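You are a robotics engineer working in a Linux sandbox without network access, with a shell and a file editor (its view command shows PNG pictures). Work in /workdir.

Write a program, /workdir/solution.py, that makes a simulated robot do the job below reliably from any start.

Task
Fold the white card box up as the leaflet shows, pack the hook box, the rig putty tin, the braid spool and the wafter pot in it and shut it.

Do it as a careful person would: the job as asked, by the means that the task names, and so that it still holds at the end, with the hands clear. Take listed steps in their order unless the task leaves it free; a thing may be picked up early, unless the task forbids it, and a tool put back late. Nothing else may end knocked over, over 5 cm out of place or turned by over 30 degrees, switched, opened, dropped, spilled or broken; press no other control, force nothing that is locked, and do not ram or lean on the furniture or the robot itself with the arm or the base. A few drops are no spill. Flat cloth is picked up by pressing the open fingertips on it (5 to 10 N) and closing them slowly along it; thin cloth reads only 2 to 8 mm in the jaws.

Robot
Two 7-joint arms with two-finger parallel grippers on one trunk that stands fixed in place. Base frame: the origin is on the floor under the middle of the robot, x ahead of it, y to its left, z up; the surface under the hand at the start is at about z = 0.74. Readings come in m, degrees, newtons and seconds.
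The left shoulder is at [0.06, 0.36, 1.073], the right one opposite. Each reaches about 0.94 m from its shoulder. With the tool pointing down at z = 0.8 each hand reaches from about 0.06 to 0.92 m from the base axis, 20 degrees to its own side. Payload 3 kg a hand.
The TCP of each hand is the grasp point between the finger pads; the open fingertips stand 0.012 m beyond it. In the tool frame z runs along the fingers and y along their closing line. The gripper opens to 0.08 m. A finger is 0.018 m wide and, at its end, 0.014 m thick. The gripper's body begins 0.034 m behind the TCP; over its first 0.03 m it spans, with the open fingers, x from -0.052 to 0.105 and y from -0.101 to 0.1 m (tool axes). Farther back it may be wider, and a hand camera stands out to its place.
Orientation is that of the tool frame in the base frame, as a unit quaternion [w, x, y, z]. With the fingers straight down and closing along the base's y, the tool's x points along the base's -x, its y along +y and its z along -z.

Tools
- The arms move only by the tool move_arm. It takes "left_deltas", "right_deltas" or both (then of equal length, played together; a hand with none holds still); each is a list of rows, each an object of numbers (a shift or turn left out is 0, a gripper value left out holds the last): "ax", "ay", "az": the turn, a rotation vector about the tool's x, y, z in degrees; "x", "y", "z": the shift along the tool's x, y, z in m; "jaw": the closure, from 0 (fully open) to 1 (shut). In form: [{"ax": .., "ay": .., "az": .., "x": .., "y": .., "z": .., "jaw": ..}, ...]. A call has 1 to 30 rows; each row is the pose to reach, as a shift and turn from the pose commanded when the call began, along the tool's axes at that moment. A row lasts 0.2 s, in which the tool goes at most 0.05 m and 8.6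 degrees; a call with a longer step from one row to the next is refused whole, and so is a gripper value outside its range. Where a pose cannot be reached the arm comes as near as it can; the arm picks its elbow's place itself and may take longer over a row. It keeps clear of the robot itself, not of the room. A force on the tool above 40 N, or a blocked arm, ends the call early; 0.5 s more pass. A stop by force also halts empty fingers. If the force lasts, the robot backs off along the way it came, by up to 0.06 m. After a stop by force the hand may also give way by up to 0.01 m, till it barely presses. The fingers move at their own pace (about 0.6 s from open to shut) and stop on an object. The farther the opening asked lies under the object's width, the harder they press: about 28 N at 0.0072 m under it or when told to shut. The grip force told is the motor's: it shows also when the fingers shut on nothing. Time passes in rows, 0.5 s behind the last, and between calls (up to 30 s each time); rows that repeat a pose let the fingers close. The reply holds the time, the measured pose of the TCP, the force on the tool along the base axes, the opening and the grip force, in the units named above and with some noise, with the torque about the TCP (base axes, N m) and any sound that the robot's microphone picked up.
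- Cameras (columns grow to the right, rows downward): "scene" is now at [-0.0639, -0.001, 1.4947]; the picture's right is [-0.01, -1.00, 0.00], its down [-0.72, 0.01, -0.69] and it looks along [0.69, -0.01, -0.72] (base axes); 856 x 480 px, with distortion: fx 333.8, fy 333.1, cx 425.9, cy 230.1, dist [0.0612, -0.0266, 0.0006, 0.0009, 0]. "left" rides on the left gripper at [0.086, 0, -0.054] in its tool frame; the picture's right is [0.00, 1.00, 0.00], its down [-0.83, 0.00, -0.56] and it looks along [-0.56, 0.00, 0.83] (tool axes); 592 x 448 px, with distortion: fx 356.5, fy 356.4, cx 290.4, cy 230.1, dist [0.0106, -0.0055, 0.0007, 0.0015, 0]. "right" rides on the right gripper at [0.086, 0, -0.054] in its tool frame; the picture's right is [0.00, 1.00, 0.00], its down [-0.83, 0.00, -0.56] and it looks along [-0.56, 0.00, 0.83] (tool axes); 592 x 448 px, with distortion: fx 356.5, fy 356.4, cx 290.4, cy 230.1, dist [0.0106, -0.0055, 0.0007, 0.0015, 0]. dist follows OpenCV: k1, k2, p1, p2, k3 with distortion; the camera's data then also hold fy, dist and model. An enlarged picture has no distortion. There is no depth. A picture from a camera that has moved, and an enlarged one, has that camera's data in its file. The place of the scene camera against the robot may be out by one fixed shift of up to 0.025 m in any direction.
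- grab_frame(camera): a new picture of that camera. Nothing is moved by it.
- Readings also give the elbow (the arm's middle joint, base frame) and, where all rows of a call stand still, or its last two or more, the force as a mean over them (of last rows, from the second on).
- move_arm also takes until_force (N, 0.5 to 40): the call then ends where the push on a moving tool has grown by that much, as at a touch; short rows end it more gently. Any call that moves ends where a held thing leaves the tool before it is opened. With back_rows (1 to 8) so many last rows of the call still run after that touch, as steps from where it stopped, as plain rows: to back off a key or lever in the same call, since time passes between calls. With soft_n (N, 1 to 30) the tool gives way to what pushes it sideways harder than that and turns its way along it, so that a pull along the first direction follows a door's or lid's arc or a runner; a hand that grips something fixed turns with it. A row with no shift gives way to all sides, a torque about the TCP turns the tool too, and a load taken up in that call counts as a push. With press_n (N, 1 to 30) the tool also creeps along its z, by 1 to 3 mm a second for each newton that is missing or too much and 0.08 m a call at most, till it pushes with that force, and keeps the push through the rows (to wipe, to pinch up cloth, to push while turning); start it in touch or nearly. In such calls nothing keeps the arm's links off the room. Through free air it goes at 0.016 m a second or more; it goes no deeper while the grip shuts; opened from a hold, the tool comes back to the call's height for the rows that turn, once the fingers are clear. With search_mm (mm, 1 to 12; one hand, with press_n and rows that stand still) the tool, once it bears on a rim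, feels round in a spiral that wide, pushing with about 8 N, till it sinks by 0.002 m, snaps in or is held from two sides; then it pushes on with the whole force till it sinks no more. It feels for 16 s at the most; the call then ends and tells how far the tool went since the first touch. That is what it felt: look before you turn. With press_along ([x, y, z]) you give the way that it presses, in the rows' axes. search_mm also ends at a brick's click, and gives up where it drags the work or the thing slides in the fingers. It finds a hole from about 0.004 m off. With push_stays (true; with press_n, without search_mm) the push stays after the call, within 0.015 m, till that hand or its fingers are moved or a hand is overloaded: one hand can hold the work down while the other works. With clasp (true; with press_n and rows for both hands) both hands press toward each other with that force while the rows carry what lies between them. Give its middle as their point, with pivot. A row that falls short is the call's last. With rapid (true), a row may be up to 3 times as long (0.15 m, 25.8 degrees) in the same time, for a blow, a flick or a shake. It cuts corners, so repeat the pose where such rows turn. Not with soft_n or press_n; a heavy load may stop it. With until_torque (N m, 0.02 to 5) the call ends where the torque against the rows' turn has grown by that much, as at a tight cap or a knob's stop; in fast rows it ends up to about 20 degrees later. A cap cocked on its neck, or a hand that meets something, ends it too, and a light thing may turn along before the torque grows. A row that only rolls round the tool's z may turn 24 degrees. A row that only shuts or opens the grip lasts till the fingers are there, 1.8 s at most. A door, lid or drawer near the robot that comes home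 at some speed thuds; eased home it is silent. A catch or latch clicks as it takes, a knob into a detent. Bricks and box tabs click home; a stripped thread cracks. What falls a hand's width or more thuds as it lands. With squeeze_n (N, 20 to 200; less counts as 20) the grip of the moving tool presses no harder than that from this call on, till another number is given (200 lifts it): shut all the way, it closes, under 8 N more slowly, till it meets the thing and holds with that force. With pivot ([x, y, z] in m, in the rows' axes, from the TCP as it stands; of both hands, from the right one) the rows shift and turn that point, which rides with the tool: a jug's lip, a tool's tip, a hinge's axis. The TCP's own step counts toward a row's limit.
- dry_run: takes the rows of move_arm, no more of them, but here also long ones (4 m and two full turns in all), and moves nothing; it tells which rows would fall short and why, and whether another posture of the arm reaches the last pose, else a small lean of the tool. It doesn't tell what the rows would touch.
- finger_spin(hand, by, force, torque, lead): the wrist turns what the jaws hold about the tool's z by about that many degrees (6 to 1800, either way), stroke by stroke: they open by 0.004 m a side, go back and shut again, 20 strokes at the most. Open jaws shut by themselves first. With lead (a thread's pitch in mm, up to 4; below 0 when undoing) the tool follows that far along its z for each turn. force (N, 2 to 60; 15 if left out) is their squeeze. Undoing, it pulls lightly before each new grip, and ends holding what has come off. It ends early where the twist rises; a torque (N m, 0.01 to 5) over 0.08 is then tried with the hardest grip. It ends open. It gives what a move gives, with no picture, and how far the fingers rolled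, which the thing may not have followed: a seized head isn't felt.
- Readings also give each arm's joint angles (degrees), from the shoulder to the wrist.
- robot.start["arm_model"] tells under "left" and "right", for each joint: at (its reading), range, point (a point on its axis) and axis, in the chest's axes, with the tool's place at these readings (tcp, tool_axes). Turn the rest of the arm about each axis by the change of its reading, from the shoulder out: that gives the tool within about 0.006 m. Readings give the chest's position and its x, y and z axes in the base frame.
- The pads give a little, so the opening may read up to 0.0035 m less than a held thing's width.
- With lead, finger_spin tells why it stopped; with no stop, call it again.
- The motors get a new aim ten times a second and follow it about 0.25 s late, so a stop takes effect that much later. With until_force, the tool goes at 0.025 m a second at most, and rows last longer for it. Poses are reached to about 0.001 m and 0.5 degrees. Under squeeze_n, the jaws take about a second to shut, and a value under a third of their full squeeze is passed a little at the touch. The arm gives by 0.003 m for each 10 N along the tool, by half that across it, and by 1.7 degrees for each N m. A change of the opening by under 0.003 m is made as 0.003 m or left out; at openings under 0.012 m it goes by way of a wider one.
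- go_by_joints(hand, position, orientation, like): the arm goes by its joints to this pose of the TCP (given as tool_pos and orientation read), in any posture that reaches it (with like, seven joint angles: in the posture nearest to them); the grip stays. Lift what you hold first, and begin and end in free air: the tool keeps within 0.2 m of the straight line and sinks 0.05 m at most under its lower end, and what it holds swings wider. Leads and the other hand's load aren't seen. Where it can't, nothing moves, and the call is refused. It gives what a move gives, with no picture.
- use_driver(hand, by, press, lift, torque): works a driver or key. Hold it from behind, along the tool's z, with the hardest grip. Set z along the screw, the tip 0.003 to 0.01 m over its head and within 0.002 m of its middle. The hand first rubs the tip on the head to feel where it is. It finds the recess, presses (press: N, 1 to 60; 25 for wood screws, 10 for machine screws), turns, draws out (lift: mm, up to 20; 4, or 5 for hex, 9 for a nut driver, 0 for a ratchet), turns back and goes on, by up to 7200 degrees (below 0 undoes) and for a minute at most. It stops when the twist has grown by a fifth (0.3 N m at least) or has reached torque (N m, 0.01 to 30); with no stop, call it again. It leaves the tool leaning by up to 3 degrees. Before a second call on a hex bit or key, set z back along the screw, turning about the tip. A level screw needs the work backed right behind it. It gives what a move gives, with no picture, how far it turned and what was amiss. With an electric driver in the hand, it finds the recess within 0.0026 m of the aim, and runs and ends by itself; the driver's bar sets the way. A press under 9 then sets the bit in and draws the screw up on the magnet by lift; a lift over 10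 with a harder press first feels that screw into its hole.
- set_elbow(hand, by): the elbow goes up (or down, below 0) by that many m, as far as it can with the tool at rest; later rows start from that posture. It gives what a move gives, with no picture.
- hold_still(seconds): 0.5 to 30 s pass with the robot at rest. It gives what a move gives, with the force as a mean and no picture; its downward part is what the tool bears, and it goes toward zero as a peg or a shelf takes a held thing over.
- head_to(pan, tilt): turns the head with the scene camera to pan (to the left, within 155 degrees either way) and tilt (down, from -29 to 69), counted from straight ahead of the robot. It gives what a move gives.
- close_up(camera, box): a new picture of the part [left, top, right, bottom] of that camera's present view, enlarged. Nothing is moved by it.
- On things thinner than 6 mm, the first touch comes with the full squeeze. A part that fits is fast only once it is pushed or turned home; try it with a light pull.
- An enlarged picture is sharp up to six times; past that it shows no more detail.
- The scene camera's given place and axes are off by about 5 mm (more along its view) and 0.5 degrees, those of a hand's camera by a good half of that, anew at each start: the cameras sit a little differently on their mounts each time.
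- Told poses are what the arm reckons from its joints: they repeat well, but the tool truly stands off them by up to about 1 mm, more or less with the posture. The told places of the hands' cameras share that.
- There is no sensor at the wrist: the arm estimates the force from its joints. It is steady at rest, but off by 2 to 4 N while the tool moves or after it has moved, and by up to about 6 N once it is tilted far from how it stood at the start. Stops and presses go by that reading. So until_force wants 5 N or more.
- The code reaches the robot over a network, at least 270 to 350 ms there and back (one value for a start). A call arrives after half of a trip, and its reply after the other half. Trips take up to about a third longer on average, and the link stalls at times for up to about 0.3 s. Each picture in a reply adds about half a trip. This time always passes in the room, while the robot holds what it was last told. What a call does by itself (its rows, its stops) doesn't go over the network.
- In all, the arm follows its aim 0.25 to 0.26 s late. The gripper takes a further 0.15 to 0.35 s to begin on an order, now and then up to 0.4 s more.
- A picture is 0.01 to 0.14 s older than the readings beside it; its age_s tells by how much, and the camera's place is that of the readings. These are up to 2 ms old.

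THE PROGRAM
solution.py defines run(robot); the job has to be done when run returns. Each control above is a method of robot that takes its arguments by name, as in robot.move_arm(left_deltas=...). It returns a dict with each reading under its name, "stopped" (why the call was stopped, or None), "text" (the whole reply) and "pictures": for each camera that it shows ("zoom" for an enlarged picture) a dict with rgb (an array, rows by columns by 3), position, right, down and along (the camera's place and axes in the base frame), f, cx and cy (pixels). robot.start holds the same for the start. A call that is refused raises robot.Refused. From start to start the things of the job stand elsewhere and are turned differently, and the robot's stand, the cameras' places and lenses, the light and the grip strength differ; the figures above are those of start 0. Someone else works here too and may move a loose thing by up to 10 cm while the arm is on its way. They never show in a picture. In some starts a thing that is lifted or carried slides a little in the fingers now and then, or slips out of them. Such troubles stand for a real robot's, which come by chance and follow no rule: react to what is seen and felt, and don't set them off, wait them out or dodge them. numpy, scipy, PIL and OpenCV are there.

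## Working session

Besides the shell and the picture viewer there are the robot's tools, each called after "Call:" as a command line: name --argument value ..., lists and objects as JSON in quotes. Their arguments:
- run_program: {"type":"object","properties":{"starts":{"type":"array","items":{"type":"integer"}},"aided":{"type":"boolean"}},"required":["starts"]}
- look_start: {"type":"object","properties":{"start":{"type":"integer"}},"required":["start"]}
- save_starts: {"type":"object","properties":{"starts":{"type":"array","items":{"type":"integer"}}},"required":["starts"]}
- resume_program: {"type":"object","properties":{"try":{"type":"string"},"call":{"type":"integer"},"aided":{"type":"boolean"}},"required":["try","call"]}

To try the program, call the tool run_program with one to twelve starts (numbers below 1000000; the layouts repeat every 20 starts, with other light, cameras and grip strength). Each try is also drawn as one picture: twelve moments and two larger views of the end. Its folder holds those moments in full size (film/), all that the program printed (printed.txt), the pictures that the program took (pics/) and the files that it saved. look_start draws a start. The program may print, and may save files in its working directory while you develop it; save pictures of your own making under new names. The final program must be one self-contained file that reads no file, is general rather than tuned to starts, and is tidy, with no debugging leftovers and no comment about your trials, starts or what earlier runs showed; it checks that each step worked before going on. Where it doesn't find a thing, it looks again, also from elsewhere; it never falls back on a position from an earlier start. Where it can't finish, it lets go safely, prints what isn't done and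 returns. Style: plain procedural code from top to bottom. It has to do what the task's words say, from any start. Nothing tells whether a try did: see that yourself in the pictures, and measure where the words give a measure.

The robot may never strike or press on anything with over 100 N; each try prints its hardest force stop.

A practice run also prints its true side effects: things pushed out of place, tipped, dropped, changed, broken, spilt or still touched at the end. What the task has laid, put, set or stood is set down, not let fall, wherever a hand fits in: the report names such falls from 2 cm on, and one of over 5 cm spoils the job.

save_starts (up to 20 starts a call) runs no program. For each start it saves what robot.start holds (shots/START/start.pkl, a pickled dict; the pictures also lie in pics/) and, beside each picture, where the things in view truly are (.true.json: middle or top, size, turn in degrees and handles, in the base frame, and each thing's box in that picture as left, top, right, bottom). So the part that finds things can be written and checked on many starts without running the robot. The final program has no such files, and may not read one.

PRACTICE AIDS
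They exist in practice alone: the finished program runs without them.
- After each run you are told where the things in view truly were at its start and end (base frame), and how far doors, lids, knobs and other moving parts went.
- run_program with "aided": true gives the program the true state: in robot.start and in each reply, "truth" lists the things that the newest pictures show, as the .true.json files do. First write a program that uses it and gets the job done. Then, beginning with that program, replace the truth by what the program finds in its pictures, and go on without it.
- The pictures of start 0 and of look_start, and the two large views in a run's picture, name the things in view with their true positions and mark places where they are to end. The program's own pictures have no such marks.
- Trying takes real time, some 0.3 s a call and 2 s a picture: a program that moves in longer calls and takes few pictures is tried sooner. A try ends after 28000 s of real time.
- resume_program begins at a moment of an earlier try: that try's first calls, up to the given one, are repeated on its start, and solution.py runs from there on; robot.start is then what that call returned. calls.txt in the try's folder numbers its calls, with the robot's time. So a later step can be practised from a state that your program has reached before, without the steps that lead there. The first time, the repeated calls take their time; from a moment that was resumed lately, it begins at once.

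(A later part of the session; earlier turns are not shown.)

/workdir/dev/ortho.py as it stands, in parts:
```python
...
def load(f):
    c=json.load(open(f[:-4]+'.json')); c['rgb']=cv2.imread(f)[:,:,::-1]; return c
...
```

```bash
cd /workdir; for n in 18 19 20 21 22 28 30 32; do echo "--- e$n"; cat dev/e$n.py; done; cat dev/kin.py dev/fake.py dev/ortho.py dev/orthoall.py dev/mont.py dev/mk.sh
```

```text
--- e18

def main(robot):
    init(robot)
    drag(0.46,-0.01); park('F','L'); zoom(); locate()
    for su in(1,-1): side(su); park('F','L'); zoom(); locate()
    hold('L',(0,200),V,depth=8)
    for su in(1,-1): ear('F',su,-1)
    park('F','L'); zoom(); locate()
    hold('F',(0,-150),-V,depth=8)
    for su in(1,-1): ear('L',su,1)
    park('F','L'); zoom(); locate(); sh('back ears'); HIDE.update(('lbe','rbe'))
    front_up(); park('F','L'); zoom(); locate(); sh('front')
--- e19

def main(robot):
    init(robot); zoom(); locate(); HIDE.update(('lbe','rbe'))
    hold('L',(0,200),V,depth=8)
    e=-V; w=52; M,off=outer(e,U,0,w); u=0
    def P(v,z,j=None): return at((u,-91.5+v,z),M,off,j)
    travel(F=P(-95,70,jaw(w)),z=120)
    for v,z in ROLL[3:]:
        go('F',[P(v,z)],step=5); s1((v,z),'F',off)
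        if (v,z) in((46,62),(48,22)): zoom((0,-80,40),0.3); snap('F')
    for k in (46,40,34,28,22,16,12,8,0):
        c=3.45+(8.7-3.45)*max(k-10,0)/42
        go('F',[at((u,-91.5+c,22),M,jaw=jaw(k))]*3); sh(k)
    zoom((0,-80,40),0.3); snap('F')
    go('F',[at((u,-88,22),M,jaw=jaw(30))]*4); sh('open'); lift('F',60); park('F','L'); zoom((0,-40,40),0.35); sh(''); locate()
--- e20

def main(robot):
    init(robot); zoom(); locate(); HIDE.update(('lbe','rbe'))
    hold('L',(0,200),V,depth=8)
    e=-V; w=52; M,off=outer(e,U,0,w); u=0
    def P(v,z,j=None): return at((u,-91.5+v,z),M,off,j)
    def p0(th): c,s=cs(th); return P(-101*c-1.5*s,1.5+101*s-1.5*c)
    def p1(f):
        c,s=cs(f); cv=np.interp(f,(25,65),(1.8,-3)); return P(cv+48*s-1.5*c,54.5+48*c+1.5*s)
    def p2(f):
        c,s=cs(f); return P(13.3+3.9+27.8*c+1.5*s+f/30,54.5-27.8*s+1.5*c)
    travel(F=P(-85,72,jaw(w)),z=120)
    go('F',[p0(t) for t in range(45,91,5)],step=8); s1('up','F',off)
    for f in range(10,91,10):
        go('F',[p1(f-5),p1(f)],step=5); s1(f,'F',off)
    for f in range(10,71,10):
        go('F',[p2(f-5),p2(f)],step=3); s1(90+f,'F',off)
    zoom((0,-80,40),0.3); snap('F')
    for k in (40,30,24,20,16,12,8,0):
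        c=16.8-k/2 if k>=30 else 3.45
        go('F',[at((u,-91.5+c,27),M,jaw=jaw(k))]*3); sh(k)
    zoom((0,-80,40),0.3); snap('F')
    go('F',[at((u,-88,27),M,jaw=jaw(30))]*4); sh('open'); lift('F',60); park('F','L'); zoom((0,-40,40),0.35); sh(''); locate()
--- e21

def main(robot):
    init(robot); zoom(); locate(); HIDE.update(('lbe','rbe'))
    M=ori(U); u=0
    def G(z,k):
        try: go('F',[at((u,-88,z),M,jaw=jaw(k))]*3,step=3)
        except Stop: pass
        sh((z,k)); print(S['r']['left_gripper_force'])
    G(20,16); G(14,16); G(8,16); G(2,16); G(2,0); G(2,0); G(-1,0); snap('F')
    G(2,16); G(14,16)
    go('F',[at((u,-88,14),M,jaw=jaw(30))]*4); sh('open'); lift('F',60); park('F','L'); zoom((0,-40,40),0.35); sh(''); locate()
--- e22

def main(robot):
    init(robot); zoom(); locate(); HIDE.update(('lbe','rbe','fw','iw','wt','ls','rs','lfe','rfe'))
    park('F','L'); snap('scene')
    for su in(1,-1):
        hold('F',(-5*su,185),-V,depth=11,lean=20,jaw=jaw(66))
        fold('L',(91.9*su,255),(89*su,260),U*su,46,V,18,162)
    hold('F',(0,195),-V,depth=11,lean=20)
    fold('L',(-38,317.5),(-38,315),V,45,-U,15,172)
--- e28

def main(robot):
    init(robot); zoom(); locate(); HIDE.update(('fw','lfe','rfe','iw','wt'))
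    hold('F',(0,195),-V,depth=11,lean=20)
    crack('L',(-38,317.5),V,45,-U,z=80); M,off=outer(V,-U)
    go('L',[at((-38,315+55,5),M,off)]); bend('L',(-38,315),V,45,-U,0,110); wait(5); sh('held'); bend('L',(-38,315),V,45,-U,110,45)
    park('F','L'); zoom((0,120,20),0.55); locate(); sh('done')
    tow(0.50,0.0); park('F'); zoom(); locate()
    top_hold(); lid_lift(); lift('F',40); travel(L=at((0,380,250),ori(V),jaw=0),z=250); park('F','L'); zoom((0,50,100),0.6); locate(); sh('back wall')
--- e30

def main(robot):
    init(robot); zoom(); locate(); HIDE.update(('fw','lfe','rfe','iw','wt'))
    pack('hook box',37,36); pack('rig putty tin',36,-36); park('L'); pack('braid spool',-35,-36); pack('wafter pot',-36,36)
    park('F','L'); zoom((0,50,100),0.6); locate(); sh('packed')
--- e32

def main(robot):
    init(robot); zoom(); locate(); HIDE.update(('fw','lfe','rfe','iw','wt','lbe','rbe','ls','rs'))
    top_hold(lean=40)
    travel(L=square(20,215,0),z=220); go('L',[square(20,158)],step=10); sh('under')
    sweep(20,139); zoom((0,0,80),0.5)
    p,R=S[H('F')]; go('F',[(p+S['B']@[0,-0.03,0.015],R),face(-160,74,jaw(50))]); sh('F off')
    sweep(139,160,2); zoom((0,0,80),0.5)
    for v,z in((-110,73),(-100,72),(-90,68),(-83,67),(-77,67)): go('F',[face(v,z)],step=3); sh(v)
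    zoom((0,0,80),0.5)
    for a,b in((160,164),(164,167),(167,170)): sweep(a,b,1)
    zoom((0,0,80),0.5)
    p,R=S[H('F')]; go('F',[(p+S['B']@[0,-0.03,0.01],R)],step=5); sh('F off')
    sweep(170,180,1); go('L',[square(180,66,out=-d) for d in(1,2,3,4,4,4)]); sh('down'); zoom((0,0,80),0.5)
    wait(3); go('L',[square(180,66,out=d) for d in(0,4,8,12,20,40,60)]); sh('up'); park('F','L'); zoom((0,0,50),0.4); sh('end'); wait(30); zoom((0,0,50),0.4); sh('end'); locate()
import pickle,numpy as np
from scipy.spatial.transform import Rotation as Rot
from scipy.optimize import least_squares
M=pickle.load(open('/workdir/shots/0/start.pkl','rb'))['arm_model']; CH=np.array([0,0,1.073])
def fk(h,q):
    m=M[h]; R=np.eye(3); t=np.zeros(3); P=[];A=[]
    for a,p,d in zip(np.array(m['axis']),np.array(m['point']),np.radians(np.array(q)-m['at'])):
        P.append(R@p+t+CH); A.append(R@a); r=Rot.from_rotvec(a/np.linalg.norm(a)*d).as_matrix(); t=t+R@(p-r@p); R=R@r
    return np.array(P),np.array(A),R@m['tcp']+t+CH,R@np.array(m['tool_axes']).T
def ik(h,p,R,q0=None):
    m=M[h]; lo,hi=np.array(m['range']).T; best=None
    for j7 in ((-150,-50,50) if q0 is None else (q0[6],)):
        s=np.array([*(m['at'] if q0 is None else q0)[:6],j7],float)
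        def f(q):
            _,_,t,T=fk(h,q); return np.r_[(t-p)*1000,Rot.from_matrix(T.T@R).as_rotvec()*300,q[2]*0.01,q[4]*0.002]
        r=least_squares(f,np.clip(s,lo+1,hi-1),bounds=(lo,hi))
        if best is None or r.cost<best.cost: best=r
    return best.x,np.linalg.norm(best.fun[:6])
def spheres(h,q):
    P,A,t,T=fk(h,q); w=P[5]; f=(w-P[3]); j6=A[5]*(-1 if h=='left' else 1); fa=A[4]*np.sign(A[4]@f); out=[]
    for s in np.linspace(0,0.14,8): out.append(('bridge',w+j6*(0.083-0.1*s)-fa*s,0.047-0.1*s))
    for s in np.linspace(0.2,0.36,6): out.append(('fore',w-fa*s,0.06))
    out.append(('j6',w,0.05))
    for s in np.linspace(0.10,0.245,7): out.append(('j7',t-T[:,2]*s,0.046))
    out.append(('j67',(w+t-T[:,2]*0.207)/2,0.05))
    for y in np.linspace(-0.075,0.075,7):
        for z in(0.06,0.08): out.append(('hand',t-T[:,2]*z+T[:,1]*y,0.028))
    out.append(('cam',t-T[:,2]*0.062+T[:,0]*0.085,0.028)); out.append(('mx',t-T[:,2]*0.052-T[:,0]*0.036,0.02))
    return out
def gap(ql,qr):
    a,b=spheres('left',ql),spheres('right',qr)
    d=np.linalg.norm(np.array([x[1] for x in a])[:,None]-np.array([x[1] for x in b]),axis=2)-np.add.outer([x[2] for x in a],[x[2] for x in b])
    i,j=np.unravel_index(d.argmin(),d.shape); return (round(d[i,j]*1000),a[i][0],b[j][0])
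if __name__=='__main__':
    np.set_printoptions(precision=3,suppress=True)
    ql=[24.1,38.7,20.2,123.8,26.3,6.9,-76.3]; qr=[-20.9,32.2,58.4,158.0,49.1,-11.7,-109.4]
    for h,q in(('left',ql),('right',qr)):
        P,A,t,T=fk(h,q); print(t,P[3],P[5],A[5]); print(ik(h,t,T))
    print(gap(ql,qr))
def step(h,q,p,R,lam=0.02,W=np.ones(7)):
    lo,hi=np.array(M[h]['range']).T; q=np.array(q,float)
    for it in range(30):
        P,A,t,T=fk(h,q); e=np.r_[p-t,0.3*Rot.from_matrix(R@T.T).as_rotvec()]
        if np.linalg.norm(e)<2e-4: break
        J=np.vstack([np.cross(A,t-P).T,0.3*A.T])*W
        for k in range(3):
            d=np.degrees(W*(J.T@np.linalg.solve(J@J.T+lam**2*np.eye(6),e)))
            bad=((q>=hi-1e-6)&(d>0))|((q<=lo+1e-6)&(d<0))
            if not bad.any(): break
            J[:,bad]=0
        q=np.clip(q+d,lo,hi)
    return q,np.linalg.norm(e)
import sys; sys.path.insert(0,'/workdir/dev')
import kin,numpy as np
from scipy.spatial.transform import Rotation as Rot
class Fake:
    def __init__(s,ql,qr):
        s.q=dict(left=np.array(ql,float),right=np.array(qr,float)); s.cmd={h:kin.fk(h,s.q[h])[2:] for h in s.q}; s.reset()
    def reset(s): s.g=(999,); s.err=0; s.marg=(999,)
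    def rep(s):
        r=dict(stopped=None,text='time',time=0)
        for h in s.q:
            t,T=kin.fk(h,s.q[h])[2:]; x=Rot.from_matrix(T).as_quat(); r[h+'_tool_pos']=t; r[h+'_orientation']=[x[3],*x[:3]]
            r[h+'_wrist_force']=[0,0,0]; r[h+'_opening']=0; r[h+'_joint angles']=s.q[h]
        return r
    def hold_still(s,**k): return s.rep()
    def move_arm(s,**k):
        hs=[h for h in s.q if h+'_deltas' in k]; st=dict(s.cmd); n=len(k[hs[0]+'_deltas'])
        for i in range(n):
            for h in hs:
                p0,R0=st[h]; w=k[h+'_deltas'][i]
                s.cmd[h]=(p0+R0@[w['x'],w['y'],w['z']],R0@Rot.from_rotvec([w['ax'],w['ay'],w['az']],degrees=True).as_matrix())
                s.q[h],e=kin.step(h,s.q[h],*s.cmd[h]); s.err=max(s.err,e)
                lo,hi=np.array(kin.M[h]['range']).T; m=np.minimum(s.q[h]-lo,hi-s.q[h]); s.marg=min(s.marg,(round(m.min()),h[0],int(m.argmin())+1))
            if i%3==0 or i==n-1: s.g=min(s.g,kin.gap(s.q['left'],s.q['right']))
        return s.rep()
def mirror(q): return np.array(q)
def home(p,az,q1):
    R=Rot.from_euler('z',az+180,degrees=True).as_matrix()@np.diag([-1.,1,-1])
    def f(q):
        _,_,t,T=kin.fk('left',q); return np.r_[(t-p)*1000,Rot.from_matrix(T.T@R).as_rotvec()*300,q[0]-q1]
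    return kin.least_squares(f,[q1,20,-q1,140,-10,40,-60]).x
def swivel(P):
    a=P[5]-P[0]; a/=np.linalg.norm(a); up=np.array([0,0,1])-a*a[2]; up/=np.linalg.norm(up); e=P[3]-P[0]
    return np.degrees(np.arctan2(e@np.cross(up,a),e@up))
def home(p,az,sw):
    R=Rot.from_euler('z',az+180,degrees=True).as_matrix()@np.diag([-1.,1,-1])
    def f(q):
        P,_,t,T=kin.fk('left',q); return np.r_[(t-p)*1000,Rot.from_matrix(T.T@R).as_rotvec()*300,swivel(P)-sw]
    return kin.least_squares(f,[-50,30,60,140,-30,40,-60]).x
import json,cv2,numpy as np
def load(f):
    c=json.load(open(f[:-4]+'.json')); c['rgb']=cv2.imread(f)[:,:,::-1]; return c
def proj(c,P):
    d=P-np.array(c['position']); z=d@np.array(c['along']); x=d@np.array(c['right'])/z; y=d@np.array(c['down'])/z
    if 'dist' in c:
        k1,k2,p1,p2,k3=c['dist']; r2=x*x+y*y; g=1+k1*r2+k2*r2*r2+k3*r2**3
        x,y=x*g+2*p1*x*y+p2*(r2+2*x*x),y*g+p1*(r2+2*y*y)+2*p2*x*y
    return np.stack([c['f']*x+c['cx'],c.get('fy',c['f'])*y+c['cy']],-1)
import sys; sys.path.insert(0,'/workdir/dev')
from ortho import *
import glob
def ortho(c,res=0.0035,x=(0.3,1.1),y=(-0.8,0.8),z=0.74):
    X=np.arange(x[1],x[0],-res); Y=np.arange(y[1],y[0],-res)
    P=np.stack([*np.meshgrid(X,Y,indexing='ij'),np.full((len(X),len(Y)),z)],-1)
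    uv=proj(c,P).astype(np.float32)
    return cv2.remap(np.ascontiguousarray(c['rgb']),uv[...,0],uv[...,1],cv2.INTER_LINEAR)
if __name__=='__main__':
    ims=[]
    for i in range(20):
        c=load(glob.glob(f'/workdir/shots/{i}/pics/*scene.png')[0]); im=ortho(c)
        for x in np.arange(0.4,1.1,0.1):
            r=int((1.1-x)/0.0035); im[r,::4]=(255,255,0); cv2.putText(im,'%.1f'%x,(0,r),0,0.35,(255,255,0))
        for y in np.arange(-0.6,0.7,0.2): im[::4,int((0.8-y)/0.0035)]=(255,255,0)
        cv2.putText(im,str(i),(400,20),0,0.7,(255,0,0),2); ims.append(im)
    cv2.imwrite('/tmp/m.png',np.vstack([np.hstack(ims[k*4:k*4+4]) for k in range(5)])[:,:,::-1])
import sys
from PIL import Image, ImageDraw
# usage: mont.py out cols width files...
out,cols,w=sys.argv[1],int(sys.argv[2]),int(sys.argv[3]); fs=sys.argv[4:]
ims=[Image.open(f).convert('RGB') for f in fs]
ims=[im.resize((w,int(im.height*w/im.width)),Image.LANCZOS) for im in ims]
h=max(i.height for i in ims); n=(len(ims)+cols-1)//cols
W=Image.new('RGB',(w*cols,h*n))
for i,im in enumerate(ims):
    ImageDraw.Draw(im).text((3,3),fs[i].split('/')[-1][:-4],fill=(255,255,0))
    W.paste(im,((i%cols)*w,(i//cols)*h))
W.save(out)
#!/bin/bash
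cd /workdir/dev; cat "$@" > ../solution.py; python3 -c "import ast;ast.parse(open('/workdir/solution.py').read())"
```

```bash
cd /workdir; ls runs; ls shots/0 shots/0/pics; cat shots/0/pics/000_scene.json; python3 -c "
import json;t=json.load(open('shots/0/pics/000_scene.true.json'))
for x in (t if isinstance(t,list) else t.get('things',t)): print(x)
"
```

```text
002_start0
003_start0
004_start0
005_start0
006_start0
007_start0
008_start0
009_start0
010_start0
011_start0
012_start0
013_start0
014_start0
015_start0
016_start0
017_start0
018_start0
019_start0
020_start0
021_start0
022_start0
023_start0
024_start0
025_start0
026_start0
027_start0
028_start0
029_start0
030_start0
031_start29
031_start3
031_start4
031_start43
032_start4
033_start0
034_start0
035_start0
036_start0
037_start0
038_start0
039_start0
040_start0
041_start0
042_start0
043_start0
044_start0
045_start0
046_start0
047_start0
048_start0
049_start0
050_start0
051_start0
052_start0
053_start0
054_start0
055_start0
056_start0
057_start0
058_start0
059_start0
060_start0
061_start0
shots/0:
pics
start.pkl

shots/0/pics:
000_left.json
000_left.png
000_left.true.json
000_right.json
000_right.png
000_right.true.json
000_scene.json
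000_scene.png
000_scene.true.json
{"position": [-0.0639, -0.001, 1.4947], "right": [-0.0098, -1.0, 0.0], "down": [-0.7218, 0.0071, -0.6921], "along": [0.6921, -0.0068, -0.7218], "f": 333.8, "cx": 425.9, "cy": 230.1, "fy": 333.1, "dist": [0.0612, -0.0266, 0.0006, 0.0009, 0], "model": "radial", "age_s": 0.021}{'name': 'white card box', 'centre': [0.614, 0.031, 0.741], 'size': [0.193, 0.183, 0.003], 'yaw': 167.0, 'tilt': 0, 'foot_top_z': [0.74, 0.743], 'box': [378, 212, 452, 269]}
{'name': 'hook box', 'centre': [0.766, -0.426, 0.749], 'size': [0.05, 0.07, 0.018], 'yaw': 150.0, 'tilt': 0, 'foot_top_z': [0.74, 0.758], 'box': [543, 192, 569, 211]}
{'name': 'white card box inside', 'top': [0.614, 0.029, 0.743], 'size': [0.166, 0.146], 'yaw': 167.0}
{'name': 'rig putty tin', 'centre': [0.815, -0.316, 0.749], 'size': [0.04, 0.06, 0.018], 'yaw': 7.0, 'tilt': 0, 'foot_top_z': [0.74, 0.758], 'box': [509, 187, 530, 198]}
{'name': 'braid spool', 'centre': [0.492, 0.287, 0.749], 'size': [0.054, 0.054, 0.018], 'yaw': -140.0, 'tilt': 0, 'foot_top_z': [0.74, 0.758], 'box': [311, 260, 333, 280]}
{'name': 'wafter pot', 'centre': [0.818, 0.241, 0.753], 'size': [0.052, 0.052, 0.026], 'yaw': 23.0, 'tilt': 0, 'foot_top_z': [0.74, 0.766]}
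{'name': 'white card box right front ear', 'centre': [0.521, 0.173, 0.741], 'handles': [[0.531, 0.195, 0.741]], 'moves': 'turns', 'axis': [0.97, -0.23, 0.0], 'pivot': [0.514, 0.145, 0.741], 'now': -0.0, 'shut_open': [90.0, 0.0], 'box': [354, 255, 378, 272]}
{'name': 'white card box right side', 'centre': [0.494, 0.059, 0.741], 'moves': 'turns', 'axis': [0.23, 0.97, 0.0], 'pivot': [0.52, 0.053, 0.741], 'now': 0.0, 'shut_open': [90.0, 0.0], 'box': [372, 258, 440, 284]}
{'name': 'white card box wall top', 'centre': [0.648, 0.175, 0.741], 'moves': 'turns', 'axis': [0.97, -0.23, 0.0], 'pivot': [0.647, 0.172, 0.741], 'now': -0.0, 'shut_open': [90.0, 0.0], 'box': [358, 210, 380, 253]}
{'name': 'white card box front wall', 'centre': [0.641, 0.146, 0.741], 'moves': 'turns', 'axis': [0.97, -0.23, 0.0], 'pivot': [0.635, 0.12, 0.741], 'now': -0.0, 'shut_open': [90.0, 0.0], 'box': [360, 209, 397, 258]}
{'name': 'white card box inner wall', 'centre': [0.655, 0.204, 0.741], 'handles': [[0.659, 0.221, 0.741]], 'moves': 'turns', 'axis': [0.97, -0.23, 0.0], 'pivot': [0.649, 0.178, 0.741], 'now': -0.0, 'shut_open': [90.0, 0.0], 'box': [342, 208, 378, 253]}
{'name': 'white card box left lid wing', 'centre': [0.67, -0.223, 0.741], 'handles': [[0.683, -0.239, 0.741]], 'moves': 'turns', 'axis': [-0.23, -0.97, 0.0], 'pivot': [0.651, -0.215, 0.741], 'now': 0.0, 'shut_open': [90.0, 0.0], 'box': [471, 218, 523, 233]}
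{'name': 'white card box lid', 'centre': [0.561, -0.194, 0.741], 'moves': 'turns', 'axis': [-0.97, 0.23, 0.0], 'pivot': [0.581, -0.11, 0.741], 'now': 0.0, 'shut_open': [90.0, 0.0], 'box': [460, 224, 526, 283]}
{'name': 'white card box lid flap', 'centre': [0.536, -0.3, 0.741], 'handles': [[0.533, -0.314, 0.741]], 'moves': 'turns', 'axis': [-0.97, 0.23, 0.0], 'pivot': [0.541, -0.278, 0.741], 'now': 0.0, 'shut_open': [90.0, 0.0], 'box': [525, 234, 542, 281]}
{'name': 'white card box left back ear', 'centre': [0.707, -0.112, 0.741], 'handles': [[0.691, -0.131, 0.741]], 'moves': 'turns', 'axis': [-0.97, 0.23, 0.0], 'pivot': [0.714, -0.083, 0.741], 'now': 0.0, 'shut_open': [90.0, 0.0], 'box': [452, 210, 472, 223]}
{'name': 'white card box back wall', 'centre': [0.587, -0.084, 0.741], 'moves': 'turns', 'axis': [-0.97, 0.23, 0.0], 'pivot': [0.593, -0.058, 0.741], 'now': -0.0, 'shut_open': [90.0, 0.0], 'box': [441, 221, 469, 273]}
```

View /workdir/shots/0/pics/000_scene.png

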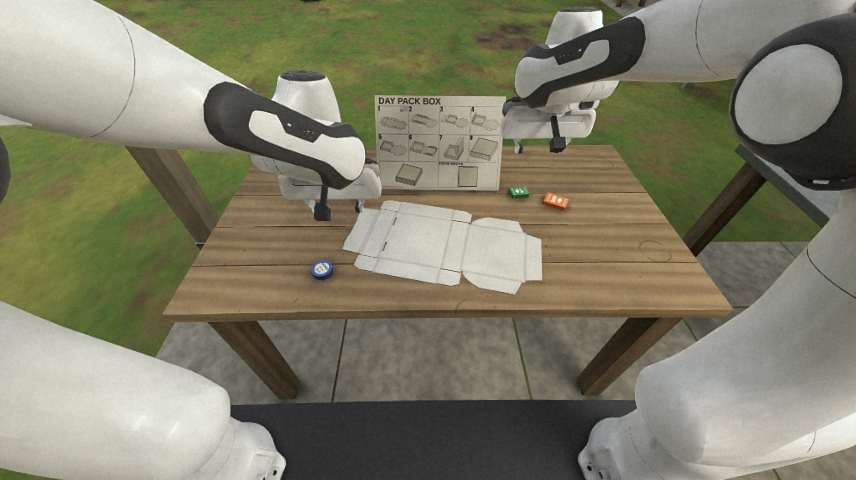

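```bash
cd /workdir; python3 dev/orthoall.py; python3 -c "
from PIL import Image
im=Image.open('/tmp/m.png'); print(im.size)"; ls runs/061_start0/pics | head -30; ls runs/034_start0/pics | head -40
```

```text
(1832, 1145)
411_zoom.json
411_zoom.png
413_scene.json
413_scene.png
414_zoom.json
414_zoom.png
425_zoom.json
425_zoom.png
428_zoom.json
428_zoom.png
435_zoom.json
435_zoom.png
439_zoom.json
439_zoom.png
443_zoom.json
443_zoom.png
450_zoom.json
450_zoom.png
453_zoom.json
453_zoom.png
000_left.json
000_left.png
000_right.json
000_right.png
000_scene.json
000_scene.png
002_scene.json
002_scene.png
015_zoom.json
015_zoom.png
042_zoom.json
042_zoom.png
068_zoom.json
068_zoom.png
099_zoom.json
099_zoom.png
127_zoom.json
127_zoom.png
136_zoom.json
136_zoom.png
150_zoom.json
150_zoom.png
```

View /tmp/m.png

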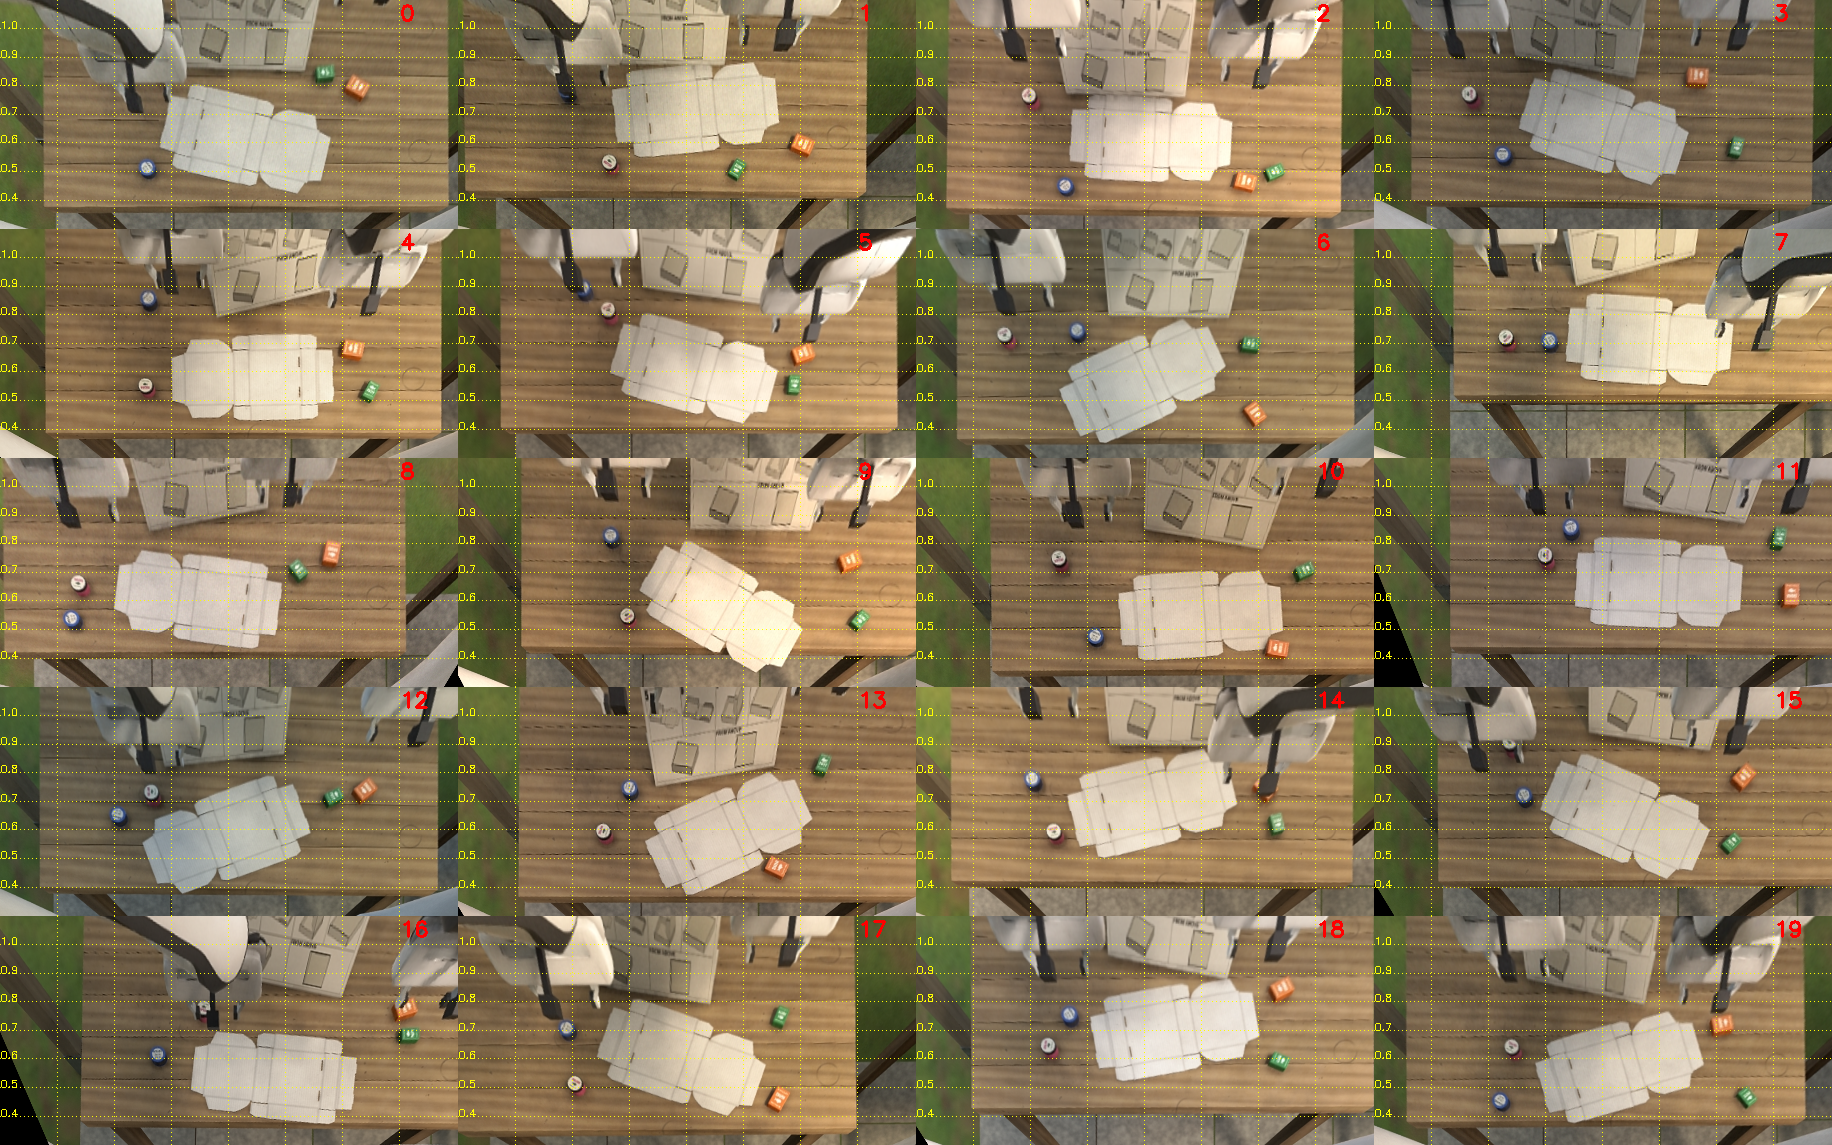

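```bash
cd /workdir; python3 dev/mont.py /tmp/m.png 2 856 runs/061_start0/pics/413_scene.png runs/034_start0/pics/015_zoom.png runs/034_start0/pics/099_zoom.png runs/034_start0/pics/127_zoom.png runs/061_start0/pics/414_zoom.png runs/061_start0/pics/453_zoom.png; cat runs/061_start0/pics/414_zoom.json; python3 -c "
from PIL import Image
print(Image.open('runs/061_start0/pics/414_zoom.png').size)
import json,glob,numpy as np
for i in range(20):
    T={}
    for f in glob.glob(f'shots/{i}/pics/*.true.json'):
        for t in json.load(open(f)): T[t['name']]=t
    print(i,[(n.split()[-1],t['centre'][:2],t['yaw'] if n[0] in 'hr' else '',) for n,t in T.items() if 'card' not in n], set(tuple(t['size']) for n,t in T.items() if 'size' in t)<= {(0.193,0.183,0.003),(0.05,0.07,0.018),(0.166,0.146),(0.04,0.06,0.018),(0.054,0.054,0.018),(0.052,0.052,0.026)})
"
```

```text
{"position": [-0.0639, -0.001, 1.4947], "right": [-0.0098, -1.0, 0.0], "down": [-0.7218, 0.0071, -0.6921], "along": [0.6921, -0.0068, -0.7218], "f": 1585.4, "cx": 369.2, "cy": 71.8, "age_s": 0.044}(856, 479)Traceback (most recent call last):
  File "<string>", line 8, in <module>
    for t in json.load(open(f)): T[t['name']]=t
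                                   ~^^^^^^^^
TypeError: string indices must be integers, not 'str'
```

View /tmp/m.png

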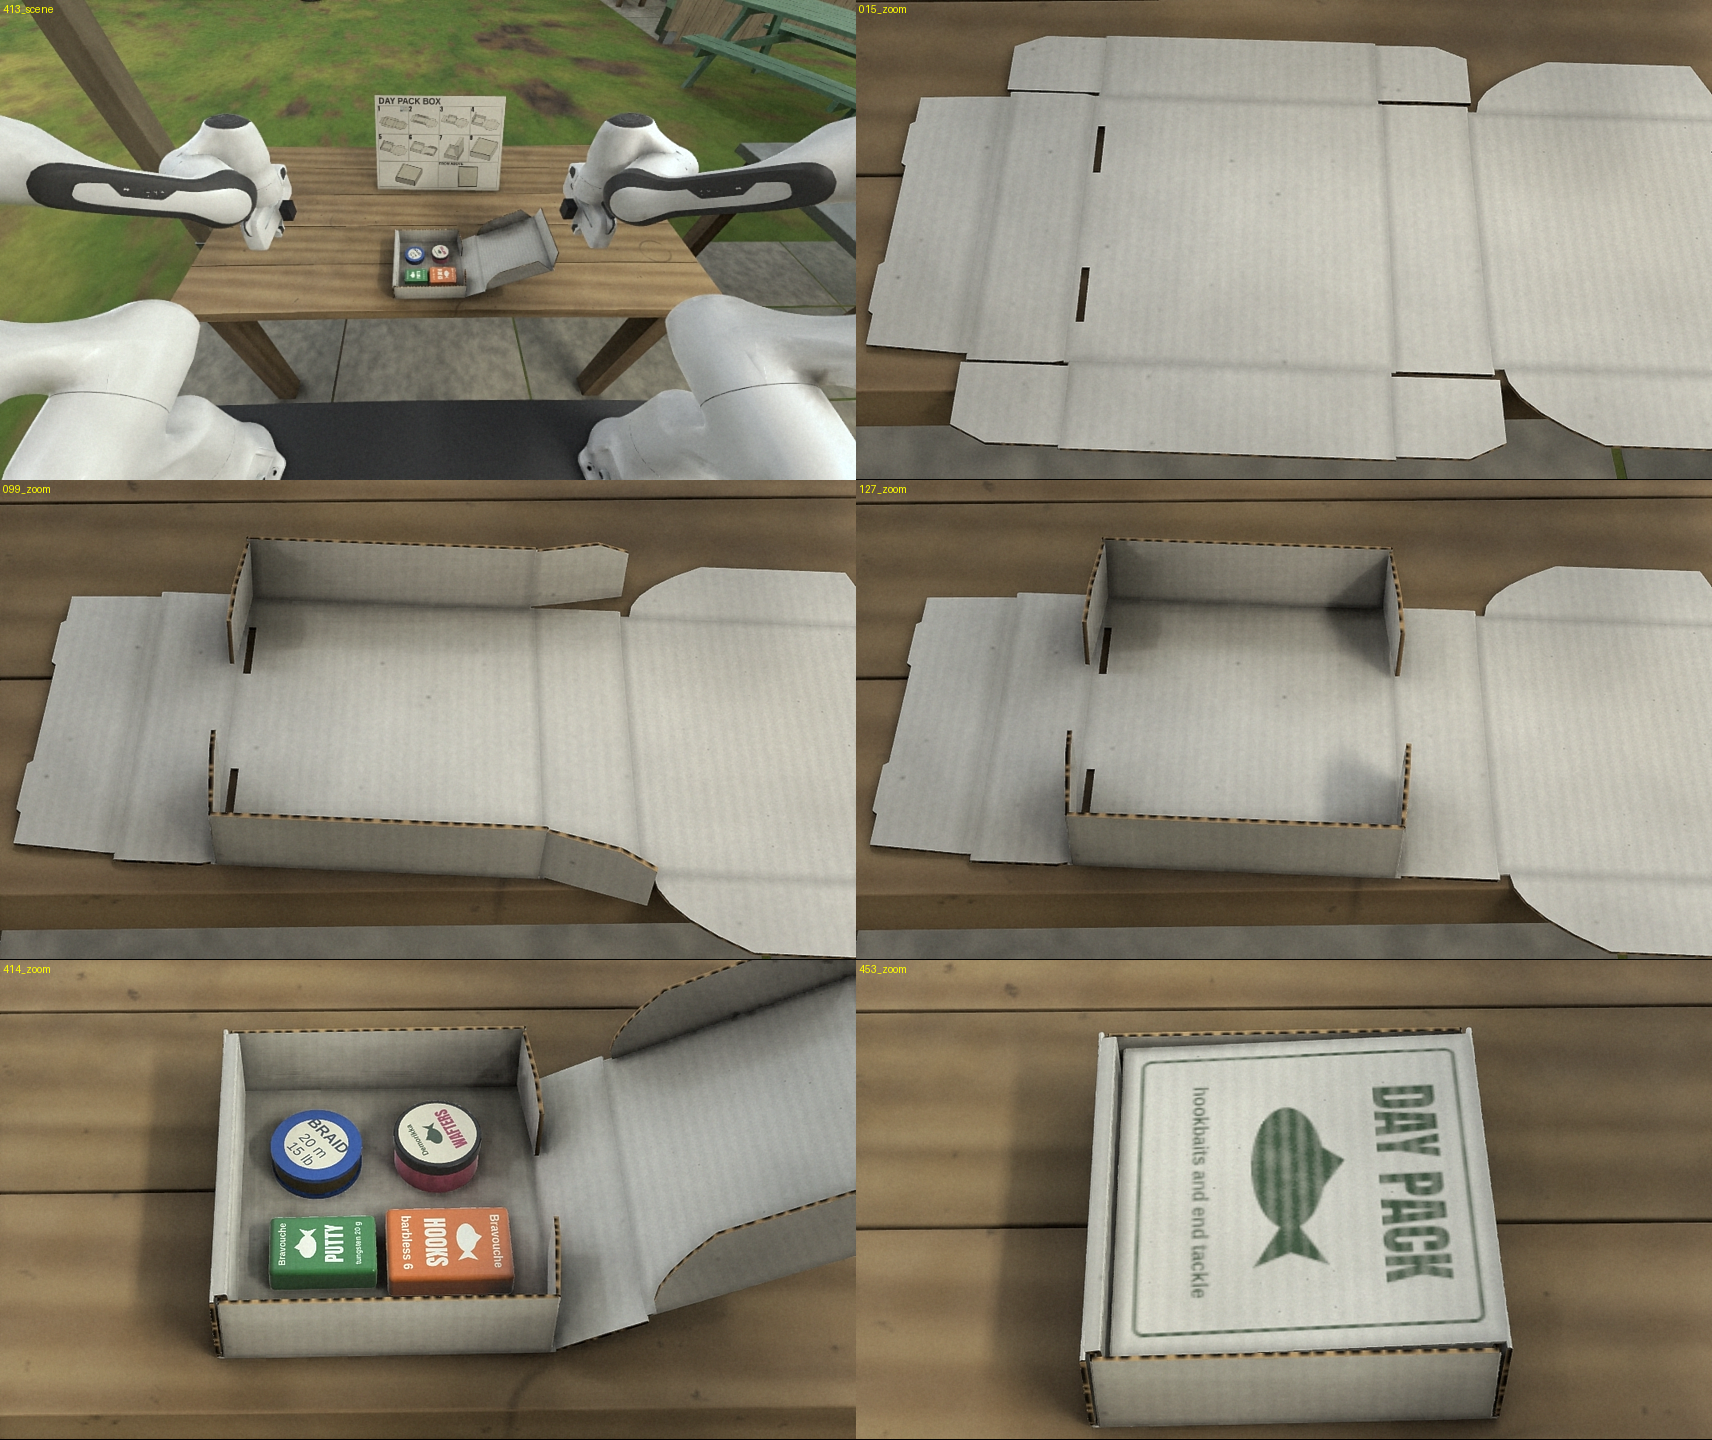

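```bash
cd /workdir; sed -n 112,170p runs/039_start0/calls.txt | cut -c1-150; echo; cat runs/036_start0/printed.txt | cut -c1-170 | head -50; echo; cat runs/039_start0/printed.txt | cut -c1-200 | head -40
```

```text
112 305.0 s move_arm
113 306.4 s move_arm
114 310.0 s move_arm
115 311.8 s move_arm
116 312.1 s close_up
117 313.5 s hold_still
118 313.9 s grab_frame
119 314.3 s close_up
120 315.5 s move_arm
121 317.7 s move_arm
122 320.5 s move_arm
123 322.5 s move_arm
124 323.5 s move_arm
125 325.9 s move_arm
126 327.7 s move_arm
127 332.6 s move_arm
128 334.0 s move_arm
129 335.2 s move_arm
130 336.4 s move_arm
131 337.7 s move_arm
132 338.9 s move_arm
133 340.1 s move_arm
134 341.4 s move_arm
135 342.6 s move_arm
136 343.8 s move_arm
137 345.0 s move_arm
138 346.2 s move_arm
139 347.4 s move_arm
140 348.6 s move_arm
141 349.9 s move_arm
142 351.1 s move_arm
143 352.3 s move_arm
144 352.6 s close_up
145 353.1 s grab_frame
146 354.7 s move_arm
147 356.1 s move_arm
148 357.5 s move_arm
149 358.9 s hold_still
150 359.2 s grab_frame
151 359.6 s close_up
152 361.8 s move_arm
153 363.5 s move_arm
154 365.1 s move_arm
155 366.7 s move_arm
156 368.5 s move_arm
157 369.9 s move_arm
158 371.3 s move_arm
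159 371.6 s grab_frame
160 373.7 s move_arm
161 375.7 s move_arm
162 377.7 s move_arm
163 379.0 s move_arm
164 381.1 s move_arm
165 383.8 s move_arm
166 384.8 s move_arm
167 385.1 s close_up

moved [0. 0.] yaw -0.0
hold [ -0.2 200.3   3.2] F [-3.7  1.4 18.2] ls=84 rfe=84 rs=85
up [  0.3 -92.6 103.3] F [ 0.8 -0.8  0.4] bw=1 fw=87 iw=3 lfe=89 rfe=89 wt=4
10 [  0.3 -83.  103.7] F [ 1.4 -1.1  1. ] bw=2 fw=90 iw=5 lfe=90 rfe=90 wt=6
20 [  0.4 -75.  101.4] F [ 0.5 -2.2  1.3] bw=2 fw=91 iw=10 lfe=92 rfe=92 wt=12
30 [  0.3 -67.9  98.6] F [ 0.4 -3.2  2.6] bw=2 fw=92 iw=13 lfe=102 rfe=104 wt=16
40 [  0.4 -62.6  94.1] F [ 1.4 -3.4  2.1] bw=1 fw=92 iw=13 lfe=104 rfe=106 wt=24
50 [  0.2 -57.8  88.2] F [ 1.3 -3.6  1.1] fw=92 iw=13 lfe=104 rfe=106 wt=34
60 [  0.5 -53.9  81.3] F [-0.2 -3.6  1.9] fw=92 iw=13 lfe=104 rfe=106 wt=43
70 [  0.2 -50.3  74.3] F [ 1.5 -4.6  2.5] fw=92 iw=13 lfe=104 rfe=106 wt=52
80 [  0.  -47.3  67.4] F [ 0.7 -3.4  4.1] fw=92 iw=14 lfe=104 rfe=106 wt=61
90 [  0.3 -46.4  60.6] F [ 2.7 -3.9  7.3] fw=92 iw=29 lfe=104 rfe=105 wt=57
100 [  0.3 -46.   58.6] F [ 5.7 -5.3 14.4] fw=92 iw=33 lfe=104 rfe=105 wt=56
110 [  0.2 -46.3  56.8] F [ 8.7 -7.9 22.7] fw=92 iw=41 lfe=103 rfe=104 wt=53
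120 [  0.1 -47.3  54.6] F [10.1 -6.5 26.4] fw=91 iw=53 lfe=102 rfe=103 wt=48
130 [  0.1 -48.8  52. ] F [10.1 -5.1 26.5] fw=91 iw=67 lfe=100 rfe=101 wt=42
140 [  0.  -51.3  38.8] F [1.  2.1 6.8] fw=90 iw=73 lfe=93 rfe=93 wt=61
150 [ -0.2 -54.1  34.7] F [0.7 4.2 5.1] fw=88 iw=78 lfe=89 rfe=89 wt=64
160 [  0.1 -57.2  31.8] F [0.1 5.5 3.2] fw=88 iw=86 lfe=89 rfe=89 wt=64
40 t=355 F:[ -0.  -92.2  29.5] [0.6 3.2 2.1] o40 L:[ -0.1 200.3   3.1] [-3.1  1.3 18.2] o80 fw=88 iw=91 lfe=89 rfe=89 wt=64
30 t=356 F:[  0.  -86.8  29.7] [0.3 3.3 1.9] o31 L:[ -0.1 200.3   3.1] [-3.3  1.2 18.1] o80 fw=88 iw=92 lfe=89 rfe=89 wt=62
24 t=358 F:[ -0.1 -85.7  29.1] [1.3 4.1 1.9] o24 L:[ -0.1 200.3   3.1] [-3.1  1.1 18.1] o80 fw=89 iw=96 lfe=89 rfe=89 wt=62
20 t=359 F:[  0.1 -85.3  28.8] [ 0.2  5.7 -0.1] o21 L:[ -0.1 200.2   3.1] [-3.2  1.  18.2] o80 fw=89 iw=98 lfe=89 ls=87 rfe=90 wt=61
16 t=361 F:[  0.1 -85.8  28.3] [0.  4.6 0.2] o17 L:[ -0.1 200.2   3.1] [-2.6  0.9 18.4] o80 fw=89 iw=103 lfe=90 rfe=90 wt=61
RESYNC left [-0.3  0.4  1.6] stopped in row 3 (left hand): the held thing left the tool; the commanded pose is now the measured one []
STOP t=363 F:[  0.3 -88.4  28.6] [0.8 1.4 0.8] o13 L:[  0.1 200.1   3.4] [-0.7 -0.   0.1] o80 fw=90 iw=112 lfe=90 rfe=90 wt=60

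moved [0. 0.] yaw 0.0
(20, 16) t=362 F:[ -0.4 -87.4  21. ] [0.3 5.  3.1] o15 L:[ -0.2 199.9   3. ] [-3.2  0.9 18. ] o80 fw=90 iw=108 ls=88 rfe=90 rs=88 wt=64
2.3
(14, 16) t=364 F:[ -0.5 -88.3  14.3] [1.1 3.4 2.1] o14 L:[ -0.2 199.9   2.9] [-2.9  0.5 18. ] o80 fw=90 iw=111 ls=88 rfe=90 rs=88 wt=64
1.7
(8, 16) t=365 F:[ -0.6 -87.9  12. ] [ 3.4  3.3 10.6] o14 L:[ -0.2 199.9   3. ] [-3.4  1.  17.8] o80 fw=90 iw=109 ls=88 rfe=90 rs=88 wt=66
0.6
(2, 16) t=367 F:[ -0.7 -87.6  11.5] [ 5.5  0.7 22.8] o14 L:[ -0.2 199.9   3. ] [-4.2  0.8 17.3] o80 fw=90 iw=105 ls=88 rfe=90 rs=88 wt=70
0.9
(2, 0) t=368 F:[ -1.  -88.8  11.3] [ 6.8 -2.1 26.2] o9 L:[ -0.1 199.9   3. ] [-4.4  0.9 17.1] o80 fw=90 iw=109 ls=88 rfe=90 rs=88 wt=71
28.2
(2, 0) t=370 F:[ -1.  -88.8  11.3] [ 6.6 -2.  26.2] o9 L:[ -0.1 199.9   3. ] [-4.   1.  17.2] o80 fw=90 iw=109 ls=88 rfe=90 rs=88 wt=71
27.7
(-1, 0) t=371 F:[ -1.  -88.8  11.3] [ 8.4 -3.2 31.2] o9 L:[ -0.1 199.9   3. ] [-4.6  0.8 17.1] o80 fw=90 iw=109 ls=88 rfe=90 rs=88 wt=71
27.7
TEXT heard: click, click
(2, 16) t=374 F:[ -0.9 -87.7   9.9] [ 4.4  0.7 20.5] o16 L:[ -0.1 199.9   3. ] [-3.9  0.8 17.2] o80 fw=90 iw=96 ls=89 rfe=90 rs=89 wt=83
0.0
(14, 16) t=376 F:[  0.2 -90.3  13.5] [-0.   0.3 -0.7] o16 L:[ -0.1 199.9   2.9] [-3.1  0.9 17.9] o80 fw=90 iw=96 ls=89 rfe=90 rs=89 wt=83
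0.0
open t=378 F:[  0.3 -89.3  13.6] [-0.1  0.5 -0.6] o30 L:[ -0.1 199.9   2.9] [-2.8  1.1 18. ] o80 fw=90 iw=96 ls=89 rfe=90 rs=89 wt=83
 t=385 F:[   3.7 -432.1  167.9] [ 0.5 -0.2 -1.4] o0 L:[-44.  408.5 160.7] [-0.6  0.8 -1. ] o0 fw=90 iw=96 ls=89 rfe=90 wt=83
moved [0.4 0.2] yaw -0.0
```

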